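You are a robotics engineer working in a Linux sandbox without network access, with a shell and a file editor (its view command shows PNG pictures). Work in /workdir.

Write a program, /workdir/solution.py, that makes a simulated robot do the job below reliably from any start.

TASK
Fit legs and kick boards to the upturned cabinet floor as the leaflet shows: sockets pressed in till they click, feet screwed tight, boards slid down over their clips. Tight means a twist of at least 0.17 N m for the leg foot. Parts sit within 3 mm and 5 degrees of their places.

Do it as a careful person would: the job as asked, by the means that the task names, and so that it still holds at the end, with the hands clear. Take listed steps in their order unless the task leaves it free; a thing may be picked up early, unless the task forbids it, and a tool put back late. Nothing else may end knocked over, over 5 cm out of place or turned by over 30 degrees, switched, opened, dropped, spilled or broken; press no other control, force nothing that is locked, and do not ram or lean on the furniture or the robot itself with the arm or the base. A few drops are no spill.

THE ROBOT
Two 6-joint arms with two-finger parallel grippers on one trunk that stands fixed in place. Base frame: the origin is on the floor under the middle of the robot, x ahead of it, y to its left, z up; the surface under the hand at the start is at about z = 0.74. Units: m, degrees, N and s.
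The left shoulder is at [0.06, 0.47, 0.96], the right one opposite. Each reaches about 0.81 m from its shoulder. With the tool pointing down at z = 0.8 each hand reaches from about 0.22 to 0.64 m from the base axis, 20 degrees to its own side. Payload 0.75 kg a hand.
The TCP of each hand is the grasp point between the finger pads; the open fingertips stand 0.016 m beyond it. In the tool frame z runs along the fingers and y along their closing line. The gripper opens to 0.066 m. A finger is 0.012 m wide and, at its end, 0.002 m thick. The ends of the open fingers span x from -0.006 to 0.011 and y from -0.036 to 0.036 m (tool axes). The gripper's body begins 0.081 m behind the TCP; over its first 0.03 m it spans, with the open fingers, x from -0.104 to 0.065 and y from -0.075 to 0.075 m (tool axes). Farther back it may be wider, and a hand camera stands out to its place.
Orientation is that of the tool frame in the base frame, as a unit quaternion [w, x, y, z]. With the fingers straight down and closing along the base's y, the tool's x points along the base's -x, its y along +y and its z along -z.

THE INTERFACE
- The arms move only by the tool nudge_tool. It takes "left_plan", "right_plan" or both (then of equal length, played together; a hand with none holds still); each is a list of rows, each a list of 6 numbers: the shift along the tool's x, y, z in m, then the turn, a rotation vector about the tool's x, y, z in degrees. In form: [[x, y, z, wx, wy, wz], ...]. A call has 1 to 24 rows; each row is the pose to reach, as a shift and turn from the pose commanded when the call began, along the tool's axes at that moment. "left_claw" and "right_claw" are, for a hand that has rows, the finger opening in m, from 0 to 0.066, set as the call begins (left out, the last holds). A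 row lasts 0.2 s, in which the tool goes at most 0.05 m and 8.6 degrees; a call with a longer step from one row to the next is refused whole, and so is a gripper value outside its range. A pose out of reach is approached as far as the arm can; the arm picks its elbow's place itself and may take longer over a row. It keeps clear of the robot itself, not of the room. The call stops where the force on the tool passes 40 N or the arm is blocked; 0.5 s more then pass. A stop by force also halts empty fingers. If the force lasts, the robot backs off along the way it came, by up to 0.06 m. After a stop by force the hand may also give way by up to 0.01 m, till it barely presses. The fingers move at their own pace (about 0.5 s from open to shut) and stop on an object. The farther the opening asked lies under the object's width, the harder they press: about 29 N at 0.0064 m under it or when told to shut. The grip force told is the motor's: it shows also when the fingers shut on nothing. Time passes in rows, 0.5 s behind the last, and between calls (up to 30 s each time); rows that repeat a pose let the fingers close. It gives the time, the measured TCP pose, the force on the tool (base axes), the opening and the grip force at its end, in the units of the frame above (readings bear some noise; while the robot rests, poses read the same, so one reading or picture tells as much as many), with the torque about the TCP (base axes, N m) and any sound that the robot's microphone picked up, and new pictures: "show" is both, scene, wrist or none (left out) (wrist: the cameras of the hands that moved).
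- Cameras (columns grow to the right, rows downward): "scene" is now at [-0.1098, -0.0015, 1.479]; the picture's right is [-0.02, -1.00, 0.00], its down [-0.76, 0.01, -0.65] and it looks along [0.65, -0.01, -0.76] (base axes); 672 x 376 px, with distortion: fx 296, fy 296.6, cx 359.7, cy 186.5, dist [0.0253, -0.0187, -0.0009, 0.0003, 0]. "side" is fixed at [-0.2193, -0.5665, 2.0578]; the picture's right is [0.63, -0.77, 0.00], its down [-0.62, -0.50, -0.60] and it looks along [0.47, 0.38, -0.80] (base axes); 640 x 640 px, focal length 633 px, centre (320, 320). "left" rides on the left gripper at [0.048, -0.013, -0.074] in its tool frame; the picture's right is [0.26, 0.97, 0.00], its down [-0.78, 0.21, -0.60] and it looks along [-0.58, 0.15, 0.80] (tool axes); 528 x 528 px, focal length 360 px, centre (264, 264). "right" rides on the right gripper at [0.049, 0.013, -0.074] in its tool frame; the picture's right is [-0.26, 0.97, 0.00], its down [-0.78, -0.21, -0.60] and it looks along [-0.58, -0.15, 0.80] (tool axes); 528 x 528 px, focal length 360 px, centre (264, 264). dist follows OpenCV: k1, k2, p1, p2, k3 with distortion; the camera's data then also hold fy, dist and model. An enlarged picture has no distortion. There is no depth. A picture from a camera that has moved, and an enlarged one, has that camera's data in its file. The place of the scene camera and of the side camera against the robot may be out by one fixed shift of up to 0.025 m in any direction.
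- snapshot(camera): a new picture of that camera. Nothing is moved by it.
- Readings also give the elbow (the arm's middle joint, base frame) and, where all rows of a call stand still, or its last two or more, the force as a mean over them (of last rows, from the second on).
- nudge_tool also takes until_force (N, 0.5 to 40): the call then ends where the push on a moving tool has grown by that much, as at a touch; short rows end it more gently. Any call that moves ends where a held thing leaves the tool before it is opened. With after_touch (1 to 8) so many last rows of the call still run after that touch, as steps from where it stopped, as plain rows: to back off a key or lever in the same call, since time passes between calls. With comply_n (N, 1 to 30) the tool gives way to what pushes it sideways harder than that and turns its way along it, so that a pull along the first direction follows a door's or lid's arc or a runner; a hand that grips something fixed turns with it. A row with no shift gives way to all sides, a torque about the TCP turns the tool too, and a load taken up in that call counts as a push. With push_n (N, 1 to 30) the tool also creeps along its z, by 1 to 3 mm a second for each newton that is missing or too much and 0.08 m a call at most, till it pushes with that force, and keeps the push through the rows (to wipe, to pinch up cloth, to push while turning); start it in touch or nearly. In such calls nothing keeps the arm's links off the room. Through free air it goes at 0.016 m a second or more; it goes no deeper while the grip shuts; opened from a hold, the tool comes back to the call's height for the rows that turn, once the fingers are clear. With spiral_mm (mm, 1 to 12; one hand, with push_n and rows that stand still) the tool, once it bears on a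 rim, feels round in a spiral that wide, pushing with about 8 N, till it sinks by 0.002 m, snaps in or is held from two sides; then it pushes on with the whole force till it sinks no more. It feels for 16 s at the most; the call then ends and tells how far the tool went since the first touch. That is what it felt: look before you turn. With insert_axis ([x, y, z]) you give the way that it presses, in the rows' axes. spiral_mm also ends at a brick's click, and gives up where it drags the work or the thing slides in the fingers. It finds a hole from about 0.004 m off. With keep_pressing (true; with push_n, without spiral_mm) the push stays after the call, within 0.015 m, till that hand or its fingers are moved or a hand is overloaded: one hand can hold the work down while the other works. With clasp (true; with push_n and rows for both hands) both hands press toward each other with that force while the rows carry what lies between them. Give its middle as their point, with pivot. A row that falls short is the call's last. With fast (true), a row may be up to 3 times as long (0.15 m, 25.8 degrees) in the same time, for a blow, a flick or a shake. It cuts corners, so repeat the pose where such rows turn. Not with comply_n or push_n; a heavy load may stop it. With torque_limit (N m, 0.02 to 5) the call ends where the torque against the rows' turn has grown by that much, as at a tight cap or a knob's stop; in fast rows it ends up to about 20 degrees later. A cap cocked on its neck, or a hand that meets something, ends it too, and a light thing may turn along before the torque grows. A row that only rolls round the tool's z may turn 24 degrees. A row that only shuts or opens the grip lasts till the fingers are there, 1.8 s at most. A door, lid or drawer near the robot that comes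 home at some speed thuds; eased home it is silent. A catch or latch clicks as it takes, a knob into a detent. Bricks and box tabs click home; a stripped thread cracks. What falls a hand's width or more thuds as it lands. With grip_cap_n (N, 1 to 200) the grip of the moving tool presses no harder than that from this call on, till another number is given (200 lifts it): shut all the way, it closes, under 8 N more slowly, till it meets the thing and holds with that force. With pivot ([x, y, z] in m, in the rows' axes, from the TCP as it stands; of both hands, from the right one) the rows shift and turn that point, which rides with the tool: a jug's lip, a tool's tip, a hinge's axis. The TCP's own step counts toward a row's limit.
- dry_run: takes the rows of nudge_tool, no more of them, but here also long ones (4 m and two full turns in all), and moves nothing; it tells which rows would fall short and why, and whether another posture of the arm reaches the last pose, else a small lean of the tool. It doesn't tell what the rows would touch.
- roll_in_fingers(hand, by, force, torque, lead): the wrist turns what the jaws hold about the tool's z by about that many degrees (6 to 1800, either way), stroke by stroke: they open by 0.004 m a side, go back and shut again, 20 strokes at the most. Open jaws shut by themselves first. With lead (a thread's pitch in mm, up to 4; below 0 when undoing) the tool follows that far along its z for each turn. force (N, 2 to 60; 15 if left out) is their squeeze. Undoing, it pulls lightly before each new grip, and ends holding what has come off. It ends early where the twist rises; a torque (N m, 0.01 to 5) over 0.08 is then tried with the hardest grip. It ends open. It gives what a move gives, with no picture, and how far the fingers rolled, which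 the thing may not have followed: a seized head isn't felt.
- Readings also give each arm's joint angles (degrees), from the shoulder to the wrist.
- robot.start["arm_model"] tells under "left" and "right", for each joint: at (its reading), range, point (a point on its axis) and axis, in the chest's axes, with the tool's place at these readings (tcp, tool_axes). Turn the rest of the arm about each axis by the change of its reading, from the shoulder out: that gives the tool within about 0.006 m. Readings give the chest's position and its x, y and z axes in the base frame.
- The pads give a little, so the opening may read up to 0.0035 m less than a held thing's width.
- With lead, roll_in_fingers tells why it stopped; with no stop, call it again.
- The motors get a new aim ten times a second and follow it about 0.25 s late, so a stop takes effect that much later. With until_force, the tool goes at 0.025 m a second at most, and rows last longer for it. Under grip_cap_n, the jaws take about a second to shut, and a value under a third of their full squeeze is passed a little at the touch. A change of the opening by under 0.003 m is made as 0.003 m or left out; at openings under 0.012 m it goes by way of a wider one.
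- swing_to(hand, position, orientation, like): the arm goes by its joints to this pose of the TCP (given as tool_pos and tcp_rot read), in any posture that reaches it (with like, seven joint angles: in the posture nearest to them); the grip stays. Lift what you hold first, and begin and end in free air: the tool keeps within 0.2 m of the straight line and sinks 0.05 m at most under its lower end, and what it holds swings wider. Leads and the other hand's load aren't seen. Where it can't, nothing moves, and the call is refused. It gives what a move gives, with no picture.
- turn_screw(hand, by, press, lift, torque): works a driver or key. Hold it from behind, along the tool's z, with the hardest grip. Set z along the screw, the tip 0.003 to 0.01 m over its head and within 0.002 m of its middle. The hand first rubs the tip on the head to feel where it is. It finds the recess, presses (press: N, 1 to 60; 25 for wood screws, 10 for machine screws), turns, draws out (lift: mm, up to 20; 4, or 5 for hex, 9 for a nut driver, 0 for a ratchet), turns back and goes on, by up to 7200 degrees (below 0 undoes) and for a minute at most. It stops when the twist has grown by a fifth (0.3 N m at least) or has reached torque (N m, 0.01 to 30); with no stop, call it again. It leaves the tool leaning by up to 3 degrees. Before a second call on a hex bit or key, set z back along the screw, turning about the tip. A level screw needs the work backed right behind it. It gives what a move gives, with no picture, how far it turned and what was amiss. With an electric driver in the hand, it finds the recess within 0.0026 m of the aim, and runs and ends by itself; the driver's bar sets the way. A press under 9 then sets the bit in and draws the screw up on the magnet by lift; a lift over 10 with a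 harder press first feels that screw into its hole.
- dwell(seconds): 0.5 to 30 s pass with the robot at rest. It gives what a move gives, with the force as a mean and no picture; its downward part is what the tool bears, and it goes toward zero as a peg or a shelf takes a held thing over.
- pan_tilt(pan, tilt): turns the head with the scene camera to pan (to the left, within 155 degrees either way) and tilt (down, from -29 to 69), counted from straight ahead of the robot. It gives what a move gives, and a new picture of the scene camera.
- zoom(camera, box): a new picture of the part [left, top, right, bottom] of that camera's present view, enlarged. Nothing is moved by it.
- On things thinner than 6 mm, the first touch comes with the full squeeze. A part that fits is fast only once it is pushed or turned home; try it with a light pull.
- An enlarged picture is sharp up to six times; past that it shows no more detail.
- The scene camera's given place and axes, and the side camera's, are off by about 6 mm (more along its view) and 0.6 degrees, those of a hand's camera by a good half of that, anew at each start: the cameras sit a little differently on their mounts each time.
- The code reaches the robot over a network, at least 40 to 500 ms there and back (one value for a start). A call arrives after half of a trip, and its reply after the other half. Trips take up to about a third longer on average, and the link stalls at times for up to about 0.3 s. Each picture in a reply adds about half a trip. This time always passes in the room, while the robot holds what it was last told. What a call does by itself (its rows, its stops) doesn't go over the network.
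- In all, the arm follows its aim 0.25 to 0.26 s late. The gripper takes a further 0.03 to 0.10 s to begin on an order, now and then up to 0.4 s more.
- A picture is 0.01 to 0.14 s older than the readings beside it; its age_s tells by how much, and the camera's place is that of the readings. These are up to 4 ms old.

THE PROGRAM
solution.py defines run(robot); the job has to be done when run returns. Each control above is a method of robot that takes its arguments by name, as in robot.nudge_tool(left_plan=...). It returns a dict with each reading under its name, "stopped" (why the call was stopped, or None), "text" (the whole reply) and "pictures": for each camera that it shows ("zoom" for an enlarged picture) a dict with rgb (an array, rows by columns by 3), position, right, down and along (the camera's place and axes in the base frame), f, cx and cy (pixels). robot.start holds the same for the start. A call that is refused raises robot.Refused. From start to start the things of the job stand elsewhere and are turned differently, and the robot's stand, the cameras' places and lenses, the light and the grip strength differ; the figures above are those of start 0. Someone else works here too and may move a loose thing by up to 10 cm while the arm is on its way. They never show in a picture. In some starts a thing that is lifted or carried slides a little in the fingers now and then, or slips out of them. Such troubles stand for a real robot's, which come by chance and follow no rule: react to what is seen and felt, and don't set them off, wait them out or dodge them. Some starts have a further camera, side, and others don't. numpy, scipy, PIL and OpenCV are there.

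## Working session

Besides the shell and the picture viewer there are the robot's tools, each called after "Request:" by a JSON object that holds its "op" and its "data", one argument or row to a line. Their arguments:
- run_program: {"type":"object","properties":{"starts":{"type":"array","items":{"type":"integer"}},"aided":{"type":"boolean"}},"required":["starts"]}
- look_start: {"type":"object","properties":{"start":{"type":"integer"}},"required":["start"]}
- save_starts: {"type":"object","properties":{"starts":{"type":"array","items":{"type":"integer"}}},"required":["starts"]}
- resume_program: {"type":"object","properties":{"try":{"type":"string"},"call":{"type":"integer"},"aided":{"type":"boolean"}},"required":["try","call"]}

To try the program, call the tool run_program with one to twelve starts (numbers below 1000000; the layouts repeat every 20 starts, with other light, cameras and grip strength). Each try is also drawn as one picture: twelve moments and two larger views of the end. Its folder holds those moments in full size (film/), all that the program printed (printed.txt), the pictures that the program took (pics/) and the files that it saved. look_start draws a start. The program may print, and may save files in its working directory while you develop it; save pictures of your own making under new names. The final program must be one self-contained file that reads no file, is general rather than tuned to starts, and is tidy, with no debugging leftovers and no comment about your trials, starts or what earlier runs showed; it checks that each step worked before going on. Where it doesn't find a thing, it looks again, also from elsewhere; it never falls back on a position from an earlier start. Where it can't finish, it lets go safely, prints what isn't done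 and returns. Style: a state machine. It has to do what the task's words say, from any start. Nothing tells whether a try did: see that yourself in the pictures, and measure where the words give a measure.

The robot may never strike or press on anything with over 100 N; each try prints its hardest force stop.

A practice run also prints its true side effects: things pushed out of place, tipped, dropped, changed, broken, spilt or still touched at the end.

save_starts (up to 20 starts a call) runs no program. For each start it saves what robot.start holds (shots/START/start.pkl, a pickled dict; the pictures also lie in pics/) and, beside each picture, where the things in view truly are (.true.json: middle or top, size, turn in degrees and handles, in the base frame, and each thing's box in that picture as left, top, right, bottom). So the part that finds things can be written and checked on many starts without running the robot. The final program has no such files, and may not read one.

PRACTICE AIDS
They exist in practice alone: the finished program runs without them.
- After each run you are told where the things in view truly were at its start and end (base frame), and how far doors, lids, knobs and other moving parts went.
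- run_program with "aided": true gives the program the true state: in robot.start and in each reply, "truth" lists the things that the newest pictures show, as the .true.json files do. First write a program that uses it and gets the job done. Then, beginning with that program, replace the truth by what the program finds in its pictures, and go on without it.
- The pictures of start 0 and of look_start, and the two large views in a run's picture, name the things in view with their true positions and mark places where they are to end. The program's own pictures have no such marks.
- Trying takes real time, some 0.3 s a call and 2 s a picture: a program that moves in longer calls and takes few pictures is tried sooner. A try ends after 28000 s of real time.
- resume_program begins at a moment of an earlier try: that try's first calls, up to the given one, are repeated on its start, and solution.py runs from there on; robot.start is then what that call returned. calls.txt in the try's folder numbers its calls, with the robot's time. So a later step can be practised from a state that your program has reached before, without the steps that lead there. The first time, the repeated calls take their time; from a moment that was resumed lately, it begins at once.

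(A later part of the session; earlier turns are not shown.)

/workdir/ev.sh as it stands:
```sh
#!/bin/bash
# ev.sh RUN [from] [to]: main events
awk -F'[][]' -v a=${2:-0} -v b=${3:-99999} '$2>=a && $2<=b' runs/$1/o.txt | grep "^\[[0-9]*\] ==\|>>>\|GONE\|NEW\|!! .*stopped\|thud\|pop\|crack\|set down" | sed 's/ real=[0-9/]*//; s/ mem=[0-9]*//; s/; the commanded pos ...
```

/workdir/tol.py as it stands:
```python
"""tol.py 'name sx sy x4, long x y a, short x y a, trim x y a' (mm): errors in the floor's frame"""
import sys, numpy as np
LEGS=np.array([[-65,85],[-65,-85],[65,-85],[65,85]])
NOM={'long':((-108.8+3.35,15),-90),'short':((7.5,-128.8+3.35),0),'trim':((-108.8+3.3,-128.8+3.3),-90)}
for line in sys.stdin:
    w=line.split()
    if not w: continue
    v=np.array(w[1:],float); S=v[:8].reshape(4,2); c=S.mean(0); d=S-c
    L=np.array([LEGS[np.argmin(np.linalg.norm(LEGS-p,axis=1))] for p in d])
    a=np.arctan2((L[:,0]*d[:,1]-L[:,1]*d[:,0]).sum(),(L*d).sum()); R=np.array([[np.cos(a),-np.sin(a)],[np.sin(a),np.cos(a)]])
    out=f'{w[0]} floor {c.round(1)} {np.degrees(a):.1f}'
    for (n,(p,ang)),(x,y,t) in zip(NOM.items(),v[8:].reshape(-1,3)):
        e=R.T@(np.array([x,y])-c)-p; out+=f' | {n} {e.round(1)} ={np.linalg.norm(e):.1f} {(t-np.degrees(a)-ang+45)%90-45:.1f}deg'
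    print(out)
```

View /workdir/tmp/s.jpg

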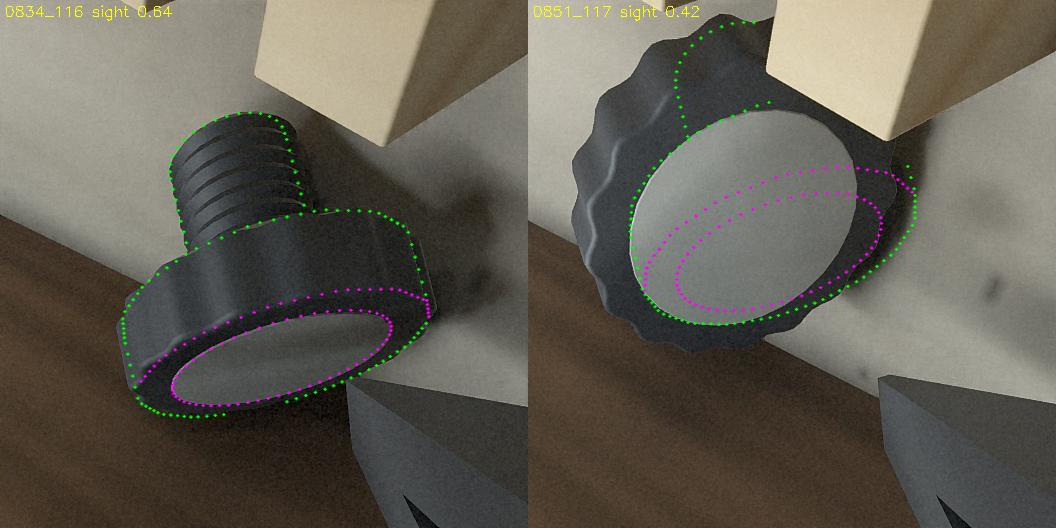

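View /workdir/runs/032_start58/film.png

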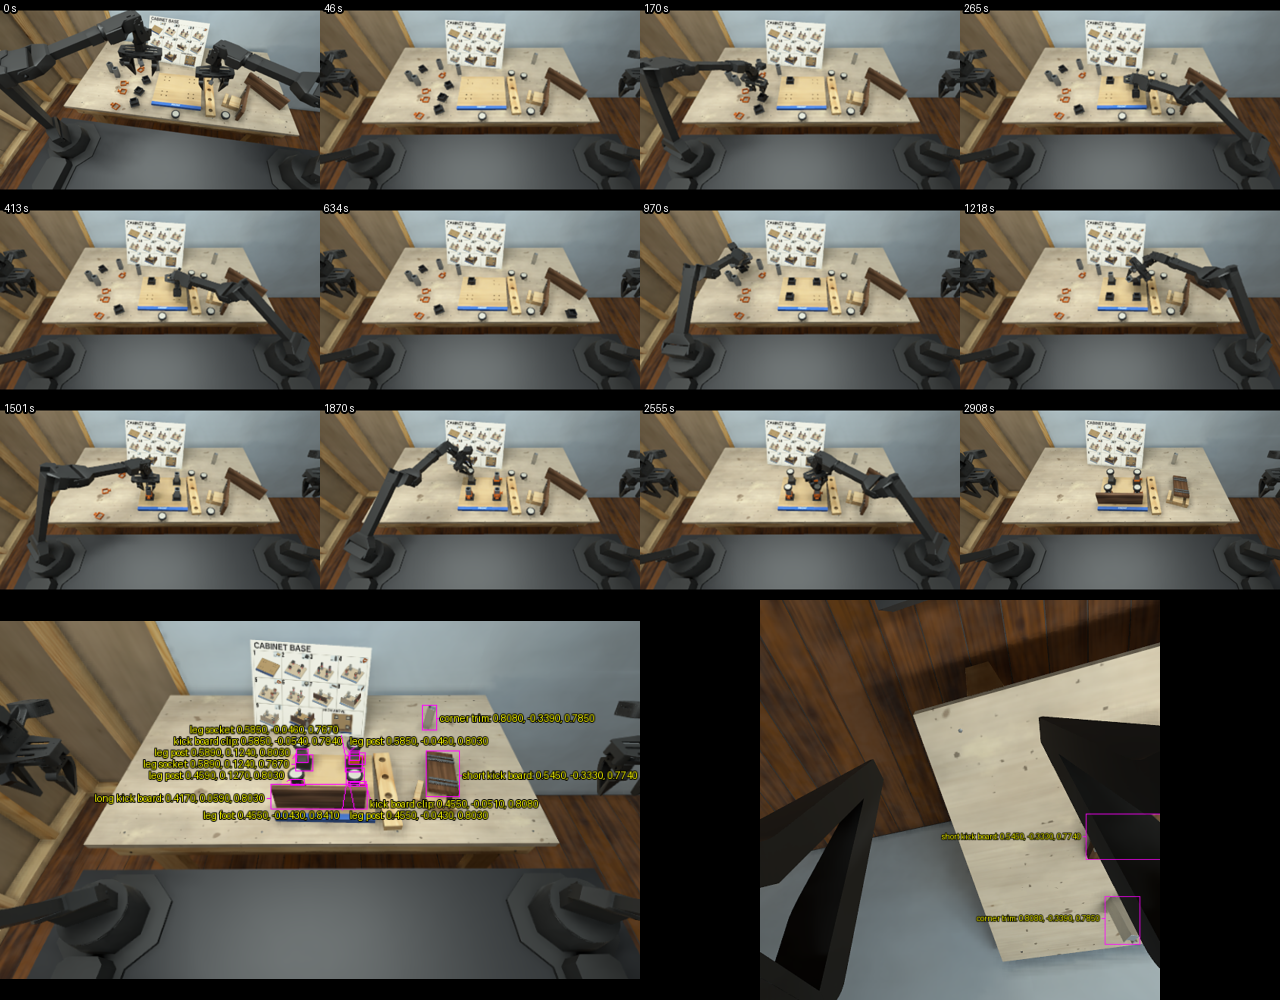

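```bash
cd /workdir && cat src/p6_things.py
```

```text
# ---------------------------------------------------------------- things

def resting(shape, down):
    """A shape's pose when it lies at the origin on the face that looks this way."""
    planes = ConvexHull(shape.corners).equations
    plane = planes[(planes[:, :3] @ down).argmax()]
    frame = pose(rotation=Rotation.align_vectors(-UP, plane[:3])[0].as_matrix())
    return shift(*-(frame[:2, :3] @ shape.middle), -plane[3]) @ frame


@dataclass(eq=False)
class Kind:
    """A sort of thing: its tint is a span of brightness and one of warmth, both against the bench's."""
    name: str
    shape: Shape
    count: int
    tint: tuple
    downs: tuple = ()
    twins: tuple = (np.eye(4),)
    metal: bool = False

    def __post_init__(self):
        shape = self.shape
        self.rests = [resting(shape, down) for down in ((0, 0, -1), *self.downs)]
        points = np.random.default_rng(0).uniform(shape.low, shape.high, (3000, 3))
        self.filling = points[shape.distance(points) < -0.8 * MM][:90]
        self.skin = shape.points[::max(1, len(shape.points) // 200)]

    def span(self, rest):
        """The turn in degrees after which a part that rests in this way looks the same again."""
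        return 360 / len([twin for twin in self.twins if np.allclose(twin[:3, :3] @ rest[2, :3], rest[2, :3])])

    def upright(self, frame):
        return any((frame @ twin)[2, 2] > 0.95 for twin in self.twins)

    def marks(self, frame):
        """Points of a thing in this pose that show its tint; bright metal shows it on top only."""
        points = apply(frame, self.filling)
        if self.metal and abs(frame[2, 2]) > 0.9:
            points[:, 2] = apply(frame, self.shape.corners)[:, 2].max()
        return points


def turns(count):
    return tuple(turn("z", 360 * k / count) for k in range(count))


def flipped(shape, axis):
    return pose(UP * shape.high[2]) @ step_pose(np.r_[0, 0, 0, np.pi * unit(np.array(axis, float))])


def by_bore(frame, view, others=()):
    """A post's pose, turned end for end unless its bore shows where the pose has it."""
    eye = apply(inverse(frame), view.eye[None])[0]
    top = eye[2] > POST.middle[2]
    end = POST.high[2] * top * UP
    spokes = axis_turn(2, np.arange(24) * 15 * DEG)[..., 0]
    rim, bore = (apply(frame, end + radius * MM * spokes) for radius in (13, 9.6))
    seen = view.clear(rim, others) & view.clear(bore, others)
    if unit(eye - end)[2] * (1 if top else -1) < 0.25 or seen.sum() < 8:
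        return frame
    outer, inner = (view.sample(view.shades, view.pixels(ring[seen])).mean(1) for ring in (rim, bore))
    return frame if (np.median(abs(outer - inner)) > 0.15) == top else frame @ flipped(POST, (1, 0, 0))


WOOD, WALNUT = (-0.6, 0.7, 0.09, 0.5), (-1.7, -0.3, 0.1, 0.52)
BOARD_DOWNS = (0, -1, 0), (0, 1, 0), (0, 0, 1)
SOCKETS = Kind("socket", SOCKET, 4, (-4, -0.65, -0.5, -0.02), ((1, 0, 0.26), (0, 0, 1)), turns(4))
POSTS = Kind("post", POST, 4, (-1.5, -0.2, -0.45, -0.08), ((1, 0, 0), (0, 0, 1)), turns(4))
CLIPS = Kind("clip", CLIP, 4, (-1.6, 0.5, 0.55, 3), ((0, 1, 0), (-1, 0, 0)), (np.eye(4), flipped(CLIP, (1, 0, 0))))
FEET = Kind("foot", FOOT, 4, (-4, 1, -0.5, -0.09), ((1, 0, -0.54), (0, 0, 1)), turns(16))
LONG_BOARDS = Kind("long board", LONG_BOARD, 1, WALNUT, BOARD_DOWNS)
SHORT_BOARDS = Kind("short board", SHORT_BOARD, 1, WALNUT, BOARD_DOWNS)
TRIMS = Kind("corner trim", TRIM, 1, (-0.8, 0.3, -0.45, -0.11), ((-1, 0, 0), (1, 0, 0), (1, 1, 0)),
             (np.eye(4), flipped(TRIM, (1, 1, 0))), metal=True)
STRIPS = Kind("strip", STRIP, 1, WOOD, (), turns(2))
RACKS = Kind("rack", RACK, 1, WOOD, (), turns(2))
PANELS = Kind("floor", PANEL, 1, WOOD)
CARDS = Kind("leaflet", CARD, 1, WOOD)
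BOARDS = LONG_BOARDS, SHORT_BOARDS
PARTS = *BOARDS, POSTS, FEET, SOCKETS, CLIPS, TRIMS
POCKET = 8 * MM
MOST_TRIES = 8
BENCH = np.array([[-0.232, -0.67], [0.42, 0.67]])


@dataclass(eq=False)
class Thing:
    """A thing on the bench.

    One that has a seat is fast once it is found pressed or screwed home. Its misfit is the share
    of the tolerance by which it stands off, and it is askew if it is to be shifted within its play.
    """
    kind: Kind
    frame: np.ndarray
    seat: object = None
    score: float = 1.0
    faint: bool = False
    fast: bool = False
    askew: bool = False
    misfit: float = 0.0
    tries: int = 0
    origin: np.ndarray = None

    @property
    def middle(self):
        return apply(self.frame, self.kind.shape.middle[None])[0]

    @property
    def corners(self):
        return apply(self.frame, self.kind.shape.corners)

    def loosen(self):
        self.seat, self.fast, self.askew, self.misfit, self.origin = None, False, False, 0.0, self.frame

    def distance(self, points):
        return self.kind.shape.distance(apply(inverse(self.frame), points))

    def covers(self, points, margin=0.0):
        """Whether points lie over this thing's base."""
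        local, shape = apply(inverse(self.frame), points)[..., :2], self.kind.shape
        return ((local > shape.low[:2] - margin) & (local < shape.high[:2] + margin)).all(-1)


def screens(things, around=None, margin=1.5 * MM):
    """These things as what may hide another; with a thing given, only its neighbours."""
    return [(thing.kind.shape, thing.frame, margin) for thing in things if around is None or thing is not around
            and np.linalg.norm(thing.middle - around.middle) < thing.kind.shape.radius + around.kind.shape.radius + 0.1]


class Finder:
    """Finds things in one view by their tints and their edges."""

    def __init__(self, view, world):
        self.view, self.world, self.tints = view, world, {}
        self.shrink = max(1, round(1.2 * MM * view.focal / (view.eye[2] - BENCH_Z)))
        ticks = [np.arange(*span, 4 * MM) for span in world.bench.T]
        self.grid = np.stack(np.meshgrid(*ticks, [BENCH_Z]), -1).reshape(-1, 3)
        self.grid = self.grid[view.shows(view.pixels(self.grid))]
        small = cv2.resize(view.shades, None, fx=1 / self.shrink, fy=1 / self.shrink, interpolation=cv2.INTER_AREA)
        pixels = (np.moveaxis(np.indices(small.shape[:2])[::-1], 0, -1) + 0.5) * self.shrink - 0.5
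        ground = view.on_level(pixels, BENCH_Z)[..., :2]
        self.unseen = ((ground < world.bench[0]) | (ground > world.bench[1])).any(-1).astype(np.uint8)
        self.unseen[[0, -1]] = self.unseen[:, [0, -1]] = 1
        for hulls, frame, margin in view.screens:
            self.paint(self.unseen, hulls, frame, 2 * margin)
        small = small - self.bench_shade(small)
        self.brightness, self.warmth = small.mean(2), small[..., 0] - small[..., 2]

    def bench_shade(self, small):
        """The bench's own colour at each pixel, as a smooth surface."""
        y, x = np.indices(small.shape[:2]) / max(small.shape) - 0.5
        terms = np.dstack([x ** i * y ** j for i in range(4) for j in range(4 - i)]).astype(np.float32)
        bare = self.grid[self.sample(self.hidden(self.world.things), self.grid) == 0][::5]
        if len(bare) < 100:
            return np.median(small, (0, 1))
        known, shades = self.sample(terms, bare), self.sample(small, bare)
        level = np.median(shades, 0)
        misses = shades - level
        for width in (0.3, 0.15, 0.1, 0.07):
            weighted = known.T * np.exp(-(misses.mean(1) / width) ** 2 - (misses.std(1) / 0.04) ** 2)
            factors = np.linalg.solve(weighted @ known + 0.02 * np.eye(known.shape[1]), weighted @ (shades - level))
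            misses = shades - level - known @ factors
        return level + terms @ factors

    def pixels(self, points):
        return (self.view.pixels(points) + 0.5) / self.shrink - 0.5

    def sample(self, image, points):
        x, y = np.moveaxis(np.clip(self.pixels(points).round(), 0, np.array(image.shape[1::-1]) - 1).astype(int), -1, 0)
        return image[y, x]

    def paint(self, mask, hulls, frame, margin):
        for cloud in hulls.clouds:
            cloud = apply(frame, cloud)
            depth = ((cloud - self.view.eye) @ self.view.frame[:3, 2]).clip(0.02)
            outline = cv2.convexHull(self.pixels(cloud).clip(-5000, 5000).round().astype(np.int32))
            cv2.fillConvexPoly(mask, outline, 1)
            cv2.polylines(mask, [outline], True, 1, 1 + int(2 * margin * self.view.focal / depth.mean() / self.shrink))

    def hidden(self, things):
        """The pixels that are off the bench, or taken up by the hand or by these things."""
        mask = self.unseen.copy()
        for thing in things:
            self.paint(mask, thing.kind.shape, thing.frame, 1.5 * MM)
        return mask

    def tinted(self, tint):
        """For each pixel, from 1 where it has this tint to -1."""
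        if tint not in self.tints:
            margins = [(self.brightness - tint[0]) / 0.1, (tint[1] - self.brightness) / 0.1,
                       (self.warmth - tint[2]) / 0.04, (tint[3] - self.warmth) / 0.04]
            self.tints[tint] = np.clip(np.minimum.reduce(margins), -1, 1)
        return self.tints[tint]

    def evidence(self, kind, but=None):
        """The kind's tint; where a known thing shows, nothing counts against it, nor for it if they look alike."""
        things = self.world.all(CARDS, *PARTS) if kind in PARTS else self.world.things
        things = [thing for thing in things if thing is not but]
        alike = [thing for thing in things if max(thing.kind.tint[2], kind.tint[2]) < min(thing.kind.tint[3], kind.tint[3])]
        tint = self.tinted(kind.tint)
        return np.where(self.hidden(things), 0.7 * np.maximum(tint, 0) * (1 - self.hidden(alike)), tint)

    def guesses(self, kind, rest, evidence, count):
        """The likeliest rough poses of a kind that rests in this way."""
        shape = kind.shape
        places = self.grid + UP * self.world.support(kind, self.grid)[:, None]
        near = cv2.dilate(cv2.blur(evidence, (3, 3)), np.ones((17, 17), np.uint8))
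        places = places[self.sample(near, places + UP * kind.marks(rest)[:, 2].mean()) > 0.3]
        places = places[~self.world.behind_card(places)]
        reach = np.linalg.norm(apply(rest, shape.corners)[:, :2], axis=1).max()
        span = kind.span(rest)
        angles = np.linspace(0, span, round(span * DEG * reach / (6 * MM)), endpoint=False)
        cells = np.unique((places[:, :2] // 0.12) @ [1, 100], return_inverse=True)[1]
        fills, groups = [], []
        for k, angle in enumerate(angles):
            points = kind.marks(turn("z", angle) @ rest)
            fill = self.sample(evidence, places[:, None] + points[:10]).mean(1)
            fill[fill > -0.1] = self.sample(evidence, places[fill > -0.1, None] + points[10:]).mean(1)
            fills.append(fill)
            groups += [(fill[cells == cell].max(), k, cell) for cell in np.unique(cells[fill > 0.1])]
        rows = []
        for best, k, cell in sorted(groups)[-200:]:
            chosen = (cells == cell) & (fills[k] > max(0.1, best - 0.45))
            centre = places[chosen].mean(0)
            guess = Thing(kind, pose(centre) @ turn("z", angles[k]) @ rest)
            others = screens(self.world.all(*PARTS), guess)
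            edges = edge_scores(self.view, shape, guess.frame, places[chosen] - centre, 3 * MM, others)
            rows += list(np.c_[edges * (1 + fills[k][chosen]), np.full(len(edges), angles[k]), places[chosen]])
        rows = np.reshape(rows, (-1, 5))
        while count and len(rows):
            _, angle, *place = rows[rows[:, 0].argmax()]
            yield pose(place) @ turn("z", angle) @ rest, 2 * MM / reach / DEG
            alike = abs((rows[:, 1] - angle + span / 2) % span - span / 2) < 50
            rows, count = rows[~alike | (np.linalg.norm(rows[:, 2:] - place, axis=1) > 0.016)], count - 1

    def rate(self, thing, evidence=None):
        """Score how well a thing shows at its place; give how much of it is in sight, and the edges it explains."""
        shape, others = thing.kind.shape, screens(self.world.things, thing)
        trace = Trace(self.view, shape, thing.frame, 1.5 * MM, others)
        thing.score = 0.0
        if len(trace.index) < 12:
            return 0.0, 0.0
        weights, trust = trace.pull(thing.frame, 0.5 * MM)[1], trace.trust
        evidence = self.evidence(thing.kind, thing) if evidence is None else evidence
        votes = self.sample(evidence, thing.kind.marks(thing.frame))
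        tint = np.clip(0.4 + votes.sum() / (abs(votes).sum() + 12), 0, 1)
        thing.score = tint * np.average(weights, weights=trust) * min(1.0, 0.5 + trace.sight)
        return trace.sight, (tint * weights - 0.3) @ trust * shape.spacing

    def refine(self, thing, radius, angles=(0,)):
        """The pose near a thing's own in which it shows best."""
        shape, others = thing.kind.shape, screens(self.world.things, thing)
        frame = search_shape(shape, thing.frame, self.view, radius, angles, others, 1.5 * MM)
        return fit_shape(shape, frame, self.view, blurs=(1.5, 0.8, 0.5), others=others)[0]

    def candidates(self, kind, lying):
        evidence = self.evidence(kind).astype(np.float32)
        count = 4 + self.world.missing(kind) * (4 if kind in (CLIPS, TRIMS) else 1)
        upright = [kind.rests[0]] + [shift(z=POCKET) @ kind.rests[0]] * (kind in BOARDS)
        guesses = [guess for rest in upright + kind.rests[1:] * lying for guess in self.guesses(kind, rest, evidence, count)]
        for frame, angle in guesses + [(frame, 1) for frame in self.world.niches(kind)]:
            thing = Thing(kind, frame)
            thing.frame = self.refine(thing, 6.1 * MM, (-angle, 0, angle))
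            yield self.rate(thing, evidence)[1] * (1.15 if frame[2, 2] > 0.9 else 1), thing

    def add(self, kinds, least, lying=False):
        """Put the best suited things of these kinds into the world, up to their numbers."""
        found = [one for kind in kinds if self.world.missing(kind) for one in self.candidates(kind, lying)]
        for _, thing in sorted(found, key=lambda one: -one[0]):
            if self.world.missing(thing.kind) and not self.world.overlaps(thing):
                self.rate(thing)
                if thing.score > least + 0.2 * self.world.refuted(thing):
                    thing.faint = thing.kind in PARTS and thing.score < 0.5
                    self.world.things.append(thing)

    def review(self):
        """Drop the loose things that no longer show where they were; whether there were any."""
        gone = []
        for thing in self.world.loose(*PARTS, STRIPS, RACKS):
            frame, before = thing.frame, thing.score
            thing.frame = self.refine(thing, 4.6 * MM)
            if self.rate(thing)[0] > 0.35 and thing.score < min(0.3, 0.5 * before):
                gone.append(thing)
            thing.frame, thing.score = frame, max(thing.score, 0.8 * before)
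        self.world.things = [thing for thing in self.world.things if thing not in gone]
        return bool(gone)

    def judge(self, thing):
        """Measure a fitted board or trim, less strictly after each try; a board may turn out to be beside its seat."""
        seat, middle = thing.seat, pose(thing.kind.shape.middle)
        thing.frame = self.refine(thing, 6 * MM, range(-9, 10, 3)) if thing.kind is TRIMS else self.refine(thing, 0.04)
        x, y, *_, angle = pose_step(inverse(self.world.home(seat) @ middle) @ thing.frame @ middle)
        thing.misfit = max(np.hypot(x, y) / (3 * MM), abs(angle) / (5 * DEG))
        allowed = np.interp(thing.tries, (1, MOST_TRIES), (0.62 if thing.kind is TRIMS else 0.76, 0.9))
        cramped = bool(self.world.empty(STEPS[-1])) and seat.away * x < 0.8 * MM
        thing.askew = thing.tries < MOST_TRIES and (cramped or thing.misfit > allowed)
        if thing.kind in BOARDS and thing.misfit > 2:
            thing.loosen()

    def add_card(self):
        shifts = disc(0.16, 3 * MM)
        shifts = shifts[abs(shifts[:, 0]) < 0.05]
        frames = [self.world.floor @ shift(0.265, 0, BENCH_Z - FLOOR_Z) @ turn("z", angle) @ turn("y", 25)
                  for angle in range(-15, 16)]
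        scores = np.array([edge_scores(self.view, CARD, frame, shifts, 3 * MM) for frame in frames])
        which, where = np.unravel_index(scores.argmax(), scores.shape)
        self.world.things.append(Thing(CARDS, pose(shifts[where]) @ frames[which]))

    def complete(self):
        """Look for all that is missing: first for what shows clearly, then for the rest."""
        if self.world.missing(CARDS):
            self.add_card()
        self.add((STRIPS,), 0.06)
        self.add(BOARDS, 0.35, lying=True)
        self.add((RACKS,), 0.15)
        for least, lying in ((0.58, False), (0.45, True), (0.33, True)):
            self.add(PARTS, least, lying)
        self.add((STRIPS, RACKS), 0.15)

    def find_floor(self):
        """Follow the cabinet floor, which is loose, to where it now lies."""
        world = self.world
        others = screens(world.things, world.panel)
        for radius, angles, step in ((0.012, range(-2, 3), 1.2 * MM), (0.12, range(-30, 31), 3 * MM)):
            frame = search_shape(PANEL, world.floor, self.view, radius, angles, others, step)
            frame, share = fit_shape(PANEL, frame, self.view, blurs=(3, 1.5, 0.8, 0.5, 0.3), others=others)
            if share > 0.5:
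                return world.move_floor(frame)
        raise Trouble("the cabinet floor was not made out")


@dataclass(eq=False)
class Seat:
    """A part's place in the floor's frame, what guides it, how deep it goes, and how far short it is let go.

    For a board, away is the sense along its length that leads from the corner.
    """
    kind: Kind
    frame: np.ndarray
    guides: tuple
    depth: float
    short: float = 0.0
    away: int = 0

    def aside(self, lengthwise, outward):
        """A board's shift by so many millimetres away from the corner and from the legs."""
        return shift(self.away * lengthwise * MM, -abs(self.away) * outward * MM)

    @property
    def ease(self):
        """The shift within its play that leaves room between the trim and the boards' ends."""
        return shift(-0.5 * MM, -0.5 * MM) if self.kind is TRIMS else self.aside(1.6, 0.3)


def on_leg(kind, leg, guide, bottom, depth, angle=0, short=0):
    return Seat(kind, pose(LEGS[leg] + bottom * MM * UP) @ turn("z", angle), (guide,), depth * MM, short * MM)


# The leaflet's steps. Legs are numbered front left, front right, back right, back left.
STEPS = (
    [on_leg(SOCKETS, leg, PANELS, -11, 11) for leg in (3, 2, 0, 1)],
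    [on_leg(POSTS, leg, SOCKETS, 5, 24) for leg in (3, 2, 0, 1)],
    [on_leg(CLIPS, leg, POSTS, 29, 56, 180) for leg in (0, 1)],
    [on_leg(CLIPS, 2, POSTS, 29, 56, -90), on_leg(CLIPS, 1, POSTS, 43, 42, -90)],
    [on_leg(FEET, leg, POSTS, 63.7, 21.2, short=12) for leg in (3, 2, 0, 1)],
    [Seat(LONG_BOARDS, shift(-100.8 * MM, 15 * MM) @ turn("z", -90), (CLIPS,), 43 * MM, away=-1)],
    [Seat(SHORT_BOARDS, shift(7.5 * MM, -120.8 * MM), (CLIPS,), 57 * MM, away=1)],
    [Seat(TRIMS, shift(-108.8 * MM, -128.8 * MM), BOARDS, 90 * MM, 16.5 * MM)])
SEATS = [seat for step in STEPS for seat in step]


class World:
    """What is known to be on the bench, and what went wrong so far."""

    def __init__(self, floor):
        self.panel = Thing(PANELS, floor)
        self.things, self.bench = [self.panel], BENCH + floor[:2, 3]
        self.failures, self.phantoms = [], []

    @property
    def floor(self):
        return self.panel.frame

    def home(self, seat):
        return self.floor @ seat.frame

    def berth(self, seat):
        """Where a part stands when it is let go in a seat."""
        return raised(self.home(seat), seat.short)

    def guides(self, seat):
        """The things along which a part slides into a seat, the lowest first."""
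        near = self.touching(Thing(seat.kind, self.home(seat)))
        return sorted((thing for thing in near if thing.kind in seat.guides and (thing.seat or thing.kind is PANELS)),
                      key=lambda thing: round(thing.frame[2, 3], 3))

    def mouth(self, seat, guide):
        """The point at which a part enters a guide."""
        points, top = apply(self.home(seat), seat.kind.shape.points), guide.corners[:, 2].max()
        near = points[guide.distance(points) < 3 * MM]
        return np.r_[(near.min(0) + near.max(0))[:2] / 2, top]

    def all(self, *kinds):
        return [thing for thing in self.things if thing.kind in kinds]

    def loose(self, *kinds):
        return [thing for thing in self.all(*kinds) if not thing.seat]

    def unfinished(self):
        return [thing for thing in self.things if thing.seat and (thing.askew or not thing.fast)]

    def missing(self, kind):
        return kind.count - len(self.all(kind))

    def empty(self, seats):
        filled = [thing.seat for thing in self.things]
        return [seat for seat in seats if seat not in filled]

    def open_seats(self):
        """The seats still to be filled in the first step that is not done."""
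        return next(filter(None, map(self.empty, STEPS)), [])

    def niches(self, kind):
        """Poses inside other things in which one of this kind may stand."""
        if kind is RACKS:
            return [raised(board.frame @ shift(x * MM, y * MM), BENCH_Z - board.frame[2, 3]) for board in self.loose(*BOARDS)
                    if board.kind.upright(board.frame) for x in range(-30, 31, 10) for y in (-46, 30)]
        return [frame for seat in self.open_seats() if seat.kind is kind for frame in (self.home(seat), self.berth(seat))]

    def adopt(self):
        """Count the loose parts that stand in an open seat as put there."""
        for thing, seat in itertools.product(self.loose(*PARTS), self.open_seats()):
            if thing.kind is seat.kind and not thing.seat and self.empty([seat]):
                for frame, twin in itertools.product((self.home(seat), self.berth(seat)), thing.kind.twins):
                    if (np.array(gap(thing.frame @ twin, frame)) < (4 * MM, 12 * DEG)).all():
                        thing.seat, thing.frame = seat, frame

    def touching(self, thing):
        points = apply(thing.frame, thing.kind.shape.points)
        return [other for other in self.things if other is not thing and other.distance(points).min() < 3 * MM]

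    def dismiss(self, thing):
        self.things.remove(thing)
        self.phantoms.append(thing)

    def refuted(self, thing):
        """How often a closer look found no such thing at this place."""
        return sum(other.kind is thing.kind and np.linalg.norm(other.middle - thing.middle) < 0.012 for other in self.phantoms)

    def mishaps(self, arm, tools):
        """The extra cost of tool poses that are like those in which something went wrong."""
        costs = np.zeros(len(tools))
        for failed in (tool for other, tool in self.failures if other is arm):
            near = np.linalg.norm(tools[:, :2, 3] - failed[:2, 3], axis=1) < 0.035
            costs += 2.0 * near * ((tools[:, :3, :3] * failed[:3, :3]).sum((1, 2)) > 2.9)
        return costs

    def move_floor(self, frame):
        for thing in self.things:
            if thing is not self.panel and (thing.seat or self.on_floor(thing)):
                thing.frame = frame @ inverse(self.floor) @ thing.frame
        self.panel.frame = frame

    def on_floor(self, thing):
        return self.panel.covers(thing.middle[None])[0]

    def support(self, kind, points):
        """How far above the bench a thing of this kind stands at these points."""
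        heights = np.zeros(len(points))
        for holder, kinds, height in ((PANELS, PARTS, FLOOR_Z - BENCH_Z), (STRIPS, (FEET,), POCKET)):
            for thing in self.all(holder) if kind in kinds else ():
                heights[thing.covers(points)] = height
        return heights

    def behind_card(self, points):
        local = apply(inverse(self.all(CARDS)[0].frame), points)
        return (local[:, 0] > -3 * MM) & (abs(local[:, 1]) < CARD.high[1])

    def overlaps(self, thing):
        if thing.kind in PARTS and self.behind_card(thing.corners).any():
            return True
        points = apply(thing.frame, thing.kind.filling)
        rivals = self.all(*PARTS) if thing.kind in PARTS else self.things
        return any((other.distance(points) < (-MM if other.seat else 3 * MM)).mean() > (0.5 if other.seat else 0.08)
                   for other in rivals if other is not thing)

    def foreseen(self, kind):
        """This world with all that is fitted before the last part of a kind, and that part's seat."""
        seat = [seat for seat in SEATS if seat.kind is kind][-1]
        later = copy.copy(self)
        later.things = self.things + [Thing(other.kind, self.home(other), other) for other in self.empty(SEATS[:SEATS.index(seat)])]
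        return later, seat
```

```bash
cd /workdir && for r in runs/029_* runs/030_* runs/031_* runs/032_*; do n=$(basename $r); echo "== $n: $(grep -c Setback $r/o.txt) setbacks; $(grep '>>> Not done\|>>> All parts' $r/o.txt | cut -c1-80)"; grep -B4 -A6 "Setback.*\(left the tool\|slipped\)" $r/o.txt | grep "left the tool\|slipped\|NEW" | grep -v "!!" | cut -c1-140; done
```

```text
== 029_start23: 30 setbacks; [4606] >>> Not done: 1 x corner trim
[74] >>> Setback: the right arm was stopped in row 15 (right hand): the held thing left the tool; the commanded pose is now the measured one
[87]   NEW [('socket', 508, -90, 0.83, 'up')] missing []
[2770] >>> Setback: the right arm was stopped in row 6 (right hand): the held thing left the tool; the commanded pose is now the measured on
[2782]   NEW [('corner', 531, -160, 0.59, 'up')] missing []
== 029_start34: 30 setbacks; [1371] >>> Not done: 1 x foot, 1 x long board, 1 x short board, 1 x corner trim
== 029_start41: 30 setbacks; [2112] >>> Not done: 1 x long board, 1 x short board, 1 x corner trim
[1005] >>> Setback: the left arm was stopped in row 8 (left hand): the held thing left the tool; the commanded pose is now the measured one.
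[1017]   NEW [('long b', 389, 351, 0.78, 'up')] missing []
[1630] >>> Setback: the left arm was stopped in row 10 (left hand): the held thing left the tool; the commanded pose is now the measured one
[1642]   NEW [('long b', 276, 63, 0.75, 'up')] missing []
== 030_start22: 0 setbacks; [1050] >>> All parts are fitted.
== 030_start25: 8 setbacks; [1225] >>> Not done: 1 x foot, 1 x long board, 1 x short board, 1 x corner trim
== 030_start27: 0 setbacks; [1022] >>> All parts are fitted.
== 030_start30: 1 setbacks; [1132] >>> All parts are fitted.
== 030_start39: 1 setbacks; [1030] >>> All parts are fitted.
== 030_start54: 4 setbacks; [1162] >>> All parts are fitted.
[465] >>> Setback: the left arm was stopped in row 1 (left hand): the held thing left the tool; the commanded pose is now the measured one.
[478]   NEW [('clip', 358, -110, 0.78, 'up')] missing []
[1057] >>> Setback: the right arm was stopped in row 10 (right hand): the held thing left the tool; the commanded pose is now the measured o
[1069]   NEW [('short ', 278, -11, 0.74, 'up')] missing []
== 031_start24: 1 setbacks; [1061] >>> All parts are fitted.
== 031_start26: 2 setbacks; [1093] >>> All parts are fitted.
== 031_start28: 4 setbacks; [1127] >>> Not done: 1 x corner trim
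[165] >>> Setback: the left arm was stopped in row 17 (left hand): the held thing left the tool; the commanded pose is now the measured one.
[178]   NEW [('socket', 486, 107, 0.83, 'up')] missing []
== 031_start35: 3 setbacks; [1112] >>> All parts are fitted.
== 031_start38: 7 setbacks; [1227] >>> All parts are fitted.
== 031_start40: 3 setbacks; [1084] >>> Not done: 1 x corner trim
== 031_start43: 1 setbacks; [1128] >>> All parts are fitted.
== 031_start45: 2 setbacks; [920] >>> Not done: 1 x corner trim
== 032_start29: 0 setbacks; [995] >>> All parts are fitted.
== 032_start31: 1 setbacks; [1065] >>> All parts are fitted.
== 032_start37: 1 setbacks; [1122] >>> All parts are fitted.
== 032_start44: 1 setbacks; [1023] >>> All parts are fitted.
== 032_start48: 0 setbacks; [1158] >>> All parts are fitted.
== 032_start58: 9 setbacks; [1292] >>> Not done: 1 x short board, 1 x corner trim
[501] >>> Setback: the right arm was stopped in row 12 (right hand): the held thing left the tool; the commanded pose is now the measured on
[513]   NEW [('post', 375, -14, 0.72, 'LYING')] missing []
[1219] >>> Setback: the right arm was stopped in row 13 (right hand): the held thing left the tool; the commanded pose is now the measured o
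[1232]   NEW [('short ', 524, -343, 0.34, 'LYING')] missing []
== 032_start60: 8 setbacks; [888] >>> Not done: 1 x foot, 1 x long board, 1 x short board, 1 x corner trim
[604] >>> Setback: the right arm was stopped in row 1 (right hand): the held thing left the tool; the commanded pose is now the measured one
[616]   NEW [] missing ['foot']
== 032_start63: 2 setbacks; [1284] >>> All parts are fitted.
[1051] >>> Setback: the right arm was stopped in row 8 (right hand): the held thing left the tool; the commanded pose is now the measured on
[1063]   NEW [('long b', 493, -456, 0.65, 'up'), ('rack', 502, -497, 0.29, 'up')] missing []
== 032_start65: 1 setbacks; [953] >>> All parts are fitted.
== 032_start74: 0 setbacks; [1103] >>> All parts are fitted.
```

```bash
cd /workdir && for s in 44 65 48 58 63 74 29 31 37; do echo "=== $s"; ./ev.sh 032_start$s | grep -v "^\[[0-9]*\] == \(socket\|post\|clip\|foot\|fasten\)\|set down at" | cut -c1-120; done
```

```text
=== 44
[65]   NEW [('rack', 479, -363, 0.44, 'up'), ('corner', 769, -351, 0.48, 'up')] missing []
[65] == confirm t=84
[446]  a foot is not where it was.
[459]   NEW [('foot', 339, -124, 0.7, 'LYING')] missing []
[881] == long board #16 right at [ 421. -489.  785.] tilt 15 cost 0.4 t=1906
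[923] == short board #17 right at [ 515. -280.  785.] tilt 0 cost 0.3 t=1986
[977] == corner trim #18 right at [ 779. -353.  785.] tilt 45 cost 2.0 t=2077
[979] == corner trim #18 right at [ 775. -351.  785.] tilt 50 cost 1.9 t=2083
[1023] == finish t=2166
[1023] >>> All parts are fitted.
=== 65
[65]   NEW [('corner', 548, -187, 0.43, 'up')] missing []
[65] == confirm t=91
[94]  a socket is not where it was.
[107]   NEW [('socket', 387, 291, 0.8, 'up')] missing []
[797] == long board #16 right at [ 524. -430.  785.] tilt 30 cost 0.6 t=1745
[836] == short board #17 right at [ 446. -294.  785.] tilt 20 cost 0.2 t=1826
[838] == short board #17 right at [ 438. -291.  793.] tilt 20 cost 0.2 t=1832
[873] == corner trim #18 right at [ 548. -187.  785.] tilt 0 cost 0.0 t=1896
[894] == corner trim #18 left at [282.   0. 785.] tilt 20 cost 0.2 t=1962
[953] == finish t=2074
[953] >>> All parts are fitted.
=== 48
[65]   NEW [('strip', 538, -199, 0.38, 'up')] missing []
[997] == long board #16 right at [ 493. -306.  785.] tilt 20 cost 0.5 t=2510
[999] == long board #16 right at [ 486. -302.  793.] tilt 20 cost 0.5 t=2518
[1057] == short board #17 right at [ 534. -467.  785.] tilt 5 cost 0.0 t=2643
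[1114] == corner trim #18 right at [ 672. -351.  785.] tilt 25 cost 0.3 t=2766
[1158] == finish t=2859
[1158] >>> All parts are fitted.
=== 58
[65]   NEW [] missing []
[148]  the floor was not made out past the socket.
[162] == inspect t=338
[264]  the socket would not go in.
[277] == inspect t=635
[501]    !! nudge_tool None stopped in row 12 (right hand): the held thing left the tool
[501]  the right arm was stopped in row 12 (right hand): the held thing left the tool
[513]   NEW [('post', 375, -14, 0.72, 'LYING')] missing []
[513] == inspect t=1147
[1063]  the fingers did not close on the foot.
[1069]   GONE [('foot', [341.0, -237.0], np.float64(0.7))]
[1075]   NEW [('foot', 382, -220, 0.69, 'LYING')] missing []
[1173] == long board #16 right at [ 543. -493.  785.] tilt 25 cost 0.7 t=2621
[1211] == short board #17 right at [ 427. -335.  793.] tilt 5 cost 0.3 t=2691
[1219]    !! nudge_tool None stopped in row 13 (right hand): the held thing left the tool
[1219]  the right arm was stopped in row 13 (right hand): the held thing left the tool
[1232]   NEW [('short ', 524, -343, 0.34, 'LYING')] missing []
[1232] == inspect t=2718
[1241] == confirm t=2758
[1243]  no short board was found that a hand can fit.
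[1256]   NEW [('short ', 497, -323, 0.34, 'LYING')] missing []
[1256] == confirm t=2786
[1258]  no short board was found that a hand can fit.
[1271]   NEW [('short ', 528, -342, 0.36, 'LYING')] missing []
[1271] == confirm t=2838
[1273]  no short board was found that a hand can fit.
[1286]   NEW [('short ', 528, -342, 0.36, 'LYING')] missing []
[1286] == confirm t=2873
[1288]  no short board was found that a hand can fit.
[1292] >>> Not done: 1 x short board, 1 x corner trim
=== 63
[65]   NEW [('strip', 565, -369, 0.36, 'up'), ('rack', 502, -497, 0.23, 'up')] missing []
[466]  the fingers did not get down beside the clip.
[1045] == long board #16 right at [ 496. -455.  793.] tilt 0 cost 0.3 t=2569
[1051]    !! nudge_tool None stopped in row 8 (right hand): the held thing left the tool
[1051]  the right arm was stopped in row 8 (right hand): the held thing left the tool
[1057]   GONE [('rack', [502.0, -497.0], np.float64(0.29))]
[1063]   NEW [('long b', 493, -456, 0.65, 'up'), ('rack', 502, -497, 0.29, 'up')] missing []
[1063] == long board #16 right at [ 493. -456.  793.] tilt 20 cost 0.5 t=2592
[1065] == long board #16 right at [ 491. -457.  785.] tilt 20 cost 0.5 t=2613
[1067] == long board #16 right at [ 500. -456.  785.] tilt 20 cost 0.5 t=2618
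[1124] == short board #17 right at [ 505. -531.  793.] tilt 0 cost 0.3 t=2733
[1186] == corner trim #18 right at [ 709. -615.  785.] tilt 35 cost 1.0 t=2850
[1284] == finish t=3027
[1284] >>> All parts are fitted.
=== 74
[65]   NEW [('strip', 454, -329, 0.5, 'up')] missing []
[933] == long board #16 right at [ 408. -465.  793.] tilt 10 cost 0.0 t=2336
[992] == short board #17 right at [ 341. -631.  751.] tilt 45 cost 4.0 t=2465
[1015] == short board #17 right at [278.   0. 785.] tilt 0 cost 0.3 t=2536
[1055] == corner trim #18 right at [ 569. -522.  785.] tilt 15 cost 0.1 t=2626
[1103] == finish t=2727
[1103] >>> All parts are fitted.
=== 29
[65]   NEW [] missing []
[852] == long board #16 right at [ 430. -364.  793.] tilt 5 cost 0.3 t=1937
[912] == short board #17 right at [ 373. -482.  785.] tilt 5 cost 0.0 t=2059
[949] == corner trim #18 right at [ 576. -292.  785.] tilt 15 cost 0.1 t=2128
[995] == finish t=2216
[995] >>> All parts are fitted.
=== 31
[66]   NEW [] missing []
[138]  a socket is not where it was.
[151]   NEW [('socket', 378, 113, 0.87, 'up')] missing []
[910] == long board #16 right at [ 449. -447.  793.] tilt 15 cost 0.1 t=2099
[965] == short board #17 right at [ 431. -624.  785.] tilt 5 cost 0.3 t=2210
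[1016] == corner trim #18 right at [ 585. -560.  785.] tilt 15 cost 0.1 t=2302
[1065] == finish t=2400
[1065] >>> All parts are fitted.
=== 37
[65]   NEW [] missing []
[82]  the left arm cannot reach that far.
[95] == inspect t=195
[991] == long board #16 right at [ 412. -428.  793.] tilt 15 cost 0.1 t=2198
[1048] == short board #17 right at [ 404. -504.  793.] tilt 5 cost 0.3 t=2308
[1081] == corner trim #18 right at [ 592. -510.  785.] tilt 10 cost 0.1 t=2366
[1122] == finish t=2439
[1122] >>> All parts are fitted.
```

```bash
cd /workdir && python3 tol.py <<'E'
44 461 -86 465 84 591 -89 595 81  423 16 -91 534 -129 -1 419 -126 -96
65 544 15 545 185 414 15 415 185  374 117 -90 488 -25 0 374 -25 -88
48 466 88 596 87 464 -82 594 -83  425 20 -91 538 -123 0 424 -124 -89
63 644 -68 514 -67 512 -237 642 -238  472 -135 -91 585 -279 -1 469 -278 -90
74 417 -12 417 -182 547 -12 547 -182  377 -81 -90 490 -223 1 377 -224 -90
29 415 85 543 -86 545 84 413 -85  373 17 -90 487 -125 0 372 -125 -91
31 416 -16 545 -187 415 -186 546 -17  374 -85 -90 489 -227 0 374 -227 -90
37 544 -182 544 -12 414 -182 414 -12  373 -82 -90 488 -222 1 374 -223 -90
E
for s in 44 65 48 63 74 29 31 37; do echo "== $s"; grep "judge" runs/032_start$s/o.txt | tail -7 | cut -c1-120; done
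```

```text
44 floor [528.   -2.5] -1.3 | long [0. 1.] =1.0 0.3deg | short [ 1.5 -0.9] =1.7 0.3deg | trim [-0.6 -0.5] =0.8 -4.7deg
65 floor [479.5 100. ] -0.2 | long [-0.1  1.6] =1.6 0.2deg | short [1.5 0.5] =1.5 0.2deg | trim [0.5 0.1] =0.5 2.2deg
48 floor [530.    2.5] -0.6 | long [0.3 1.4] =1.4 -0.4deg | short [1.8 0. ] =1.8 0.6deg | trim [ 0.8 -2.1] =2.2 1.6deg
63 floor [ 578.  -152.5] -0.6 | long [-0.7  1.4] =1.6 -0.4deg | short [ 0.8 -1. ] =1.3 -0.4deg | trim [-2.2 -1.1] =2.5 0.6deg
74 floor [482. -97.] 0.0 | long [0.5 1. ] =1.1 0.0deg | short [ 0.5 -0.5] =0.7 1.0deg | trim [ 0.5 -1.5] =1.6 0.0deg
29 floor [479.   -0.5] -0.6 | long [-0.7  1.4] =1.6 0.6deg | short [1.8 1. ] =2.1 0.6deg | trim [-0.2 -0.1] =0.2 -0.4deg
31 floor [ 480.5 -101.5] -0.4 | long [-1.2  0.8] =1.4 0.4deg | short [1.8 0. ] =1.8 0.4deg | trim [-0.2 -0.7] =0.7 0.4deg
37 floor [479. -97.] 0.0 | long [-0.5  0. ] =0.5 0.0deg | short [1.5 0.5] =1.6 1.0deg | trim [ 0.5 -0.5] =0.7 0.0deg
== 44
[958]   judge long board [-1.3  0.4 -0.   0.4] seat True fast True askew False
[959]   judge short board [ 0.3  0.3 -0.  -0.2] seat True fast True askew True
[976]   judge long board [-1.4  0.4 -0.   0.4] seat True fast True askew False
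[977]   judge short board [ 1.5 -0.7 -0.  -0.1] seat True fast True askew False
[1021]   judge long board [-1.1  0.6 -0.  -0.1] seat True fast True askew False
[1022]   judge short board [ 1.1 -0.5 -0.  -0.2] seat True fast True askew False
[1023]   judge corner trim [-0.1  1.2 -0.  -1.5] seat True fast True askew False
== 65
[893]   judge long board [-1.7 -0.7 -0.  -0.4] seat True fast True askew False
[894]   judge short board [ 1.   1.1 -0.  -0.2] seat True fast True askew False
[936]   judge long board [-1.6 -0.3 -0.  -0.1] seat True fast True askew False
[937]   judge short board [ 0.7  0.7 -0.   0.5] seat True fast True askew False
[951]   judge long board [-1.6 -0.3 -0.  -0.1] seat True fast True askew False
[952]   judge short board [ 0.7  0.6 -0.   0.5] seat True fast True askew False
[953]   judge corner trim [ 0.5  0.2 -0.   2. ] seat True fast True askew False
== 48
[1091]   judge long board [-1.4  0.5 -0.   0.3] seat True fast True askew False
[1092]   judge short board [ 2.2  1.  -0.   0.4] seat True fast True askew True
[1113]   judge long board [-1.4  0.5 -0.   0.3] seat True fast True askew False
[1114]   judge short board [ 1.3 -0.5 -0.   0.3] seat True fast True askew False
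[1156]   judge long board [-0.8  0.2 -0.   0. ] seat True fast True askew False
[1157]   judge short board [ 1.6  0.1 -0.   0.6] seat True fast True askew False
[1158]   judge corner trim [ 0.9 -0.9  0.4  1.6] seat True fast True askew False
== 63
[1249]   judge long board [-1.  -0.3 -0.  -0.5] seat True fast True askew False
[1265]   judge short board [ 0.5 -1.1 -0.  -0.1] seat True fast True askew False
[1266]   judge corner trim [-0.1 -0.7 -0.  -3.7] seat True fast True askew True
[1267]   judge long board [-0.8 -0.  -0.  -0.1] seat True fast True askew False
[1282]   judge short board [ 0.4 -0.8 -0.  -0.3] seat True fast True askew False
[1283]   judge corner trim [-0.7 -1.  -0.   2.7] seat True fast True askew False
[1284]   judge long board [-0.8 -0.4 -0.  -0.3] seat True fast True askew False
== 74
[992]   judge long board [-1.4  0.9 -0.  -0.1] seat True fast True askew False
[1015]   judge long board [-1.4  0.9 -0.  -0.1] seat True fast True askew False
[1054]   judge short board [ 0.9  0.5 -0.  -0.4] seat True fast True askew False
[1055]   judge long board [-1.4  0.9 -0.  -0.1] seat True fast True askew False
[1101]   judge short board [ 0.3  0.2 -0.   0.6] seat True fast True askew False
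[1102]   judge long board [-1.   0.5 -0.  -0.1] seat True fast True askew False
[1103]   judge corner trim [ 0.4 -1.  -0.  -0.2] seat True fast True askew False
== 29
[889]   judge long board [-2.6  0.6 -0.  -0.5] seat True fast True askew True
[912]   judge long board [-1.6  0.  -0.   0.1] seat True fast True askew False
[948]   judge long board [-1.6  0.  -0.   0.1] seat True fast True askew False
[949]   judge short board [ 1.1  1.6 -0.  -0.1] seat True fast True askew False
[993]   judge long board [-1.3 -0.2 -0.   0.1] seat True fast True askew False
[994]   judge short board [ 1.1  1.1 -0.   0.3] seat True fast True askew False
[995]   judge corner trim [ 0.1  1.5 -0.   1.9] seat True fast True askew False
== 31
[999]   judge long board [-1.1 -0.6 -0.  -0.2] seat True fast True askew False
[1000]   judge short board [ 0.6 -0.  -0.   0. ] seat True fast True askew True
[1015]   judge long board [-1.1 -0.6 -0.  -0.2] seat True fast True askew False
[1016]   judge short board [ 1.5  0.3 -0.  -0.3] seat True fast True askew False
[1063]   judge long board [-0.7 -1.  -0.  -0. ] seat True fast True askew False
[1064]   judge short board [ 0.7  0.7 -0.   0.6] seat True fast True askew False
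[1065]   judge corner trim [-0.1  0.1 -0.   0.4] seat True fast True askew False
== 37
[1026]   judge long board [-3.1  1.1 -0.  -0.1] seat True fast True askew True
[1048]   judge long board [-0.9 -0.3 -0.  -0.1] seat True fast True askew False
[1080]   judge long board [-0.8 -0.3 -0.  -0.2] seat True fast True askew False
[1081]   judge short board [ 1.4  0.3 -0.  -0.1] seat True fast True askew False
[1120]   judge long board [-0.5 -0.4 -0.   0.1] seat True fast True askew False
[1121]   judge short board [ 1.1 -0.1 -0.   0.5] seat True fast True askew False
[1122]   judge corner trim [ 0.4 -0.1 -0.   0.4] seat True fast True askew False
```

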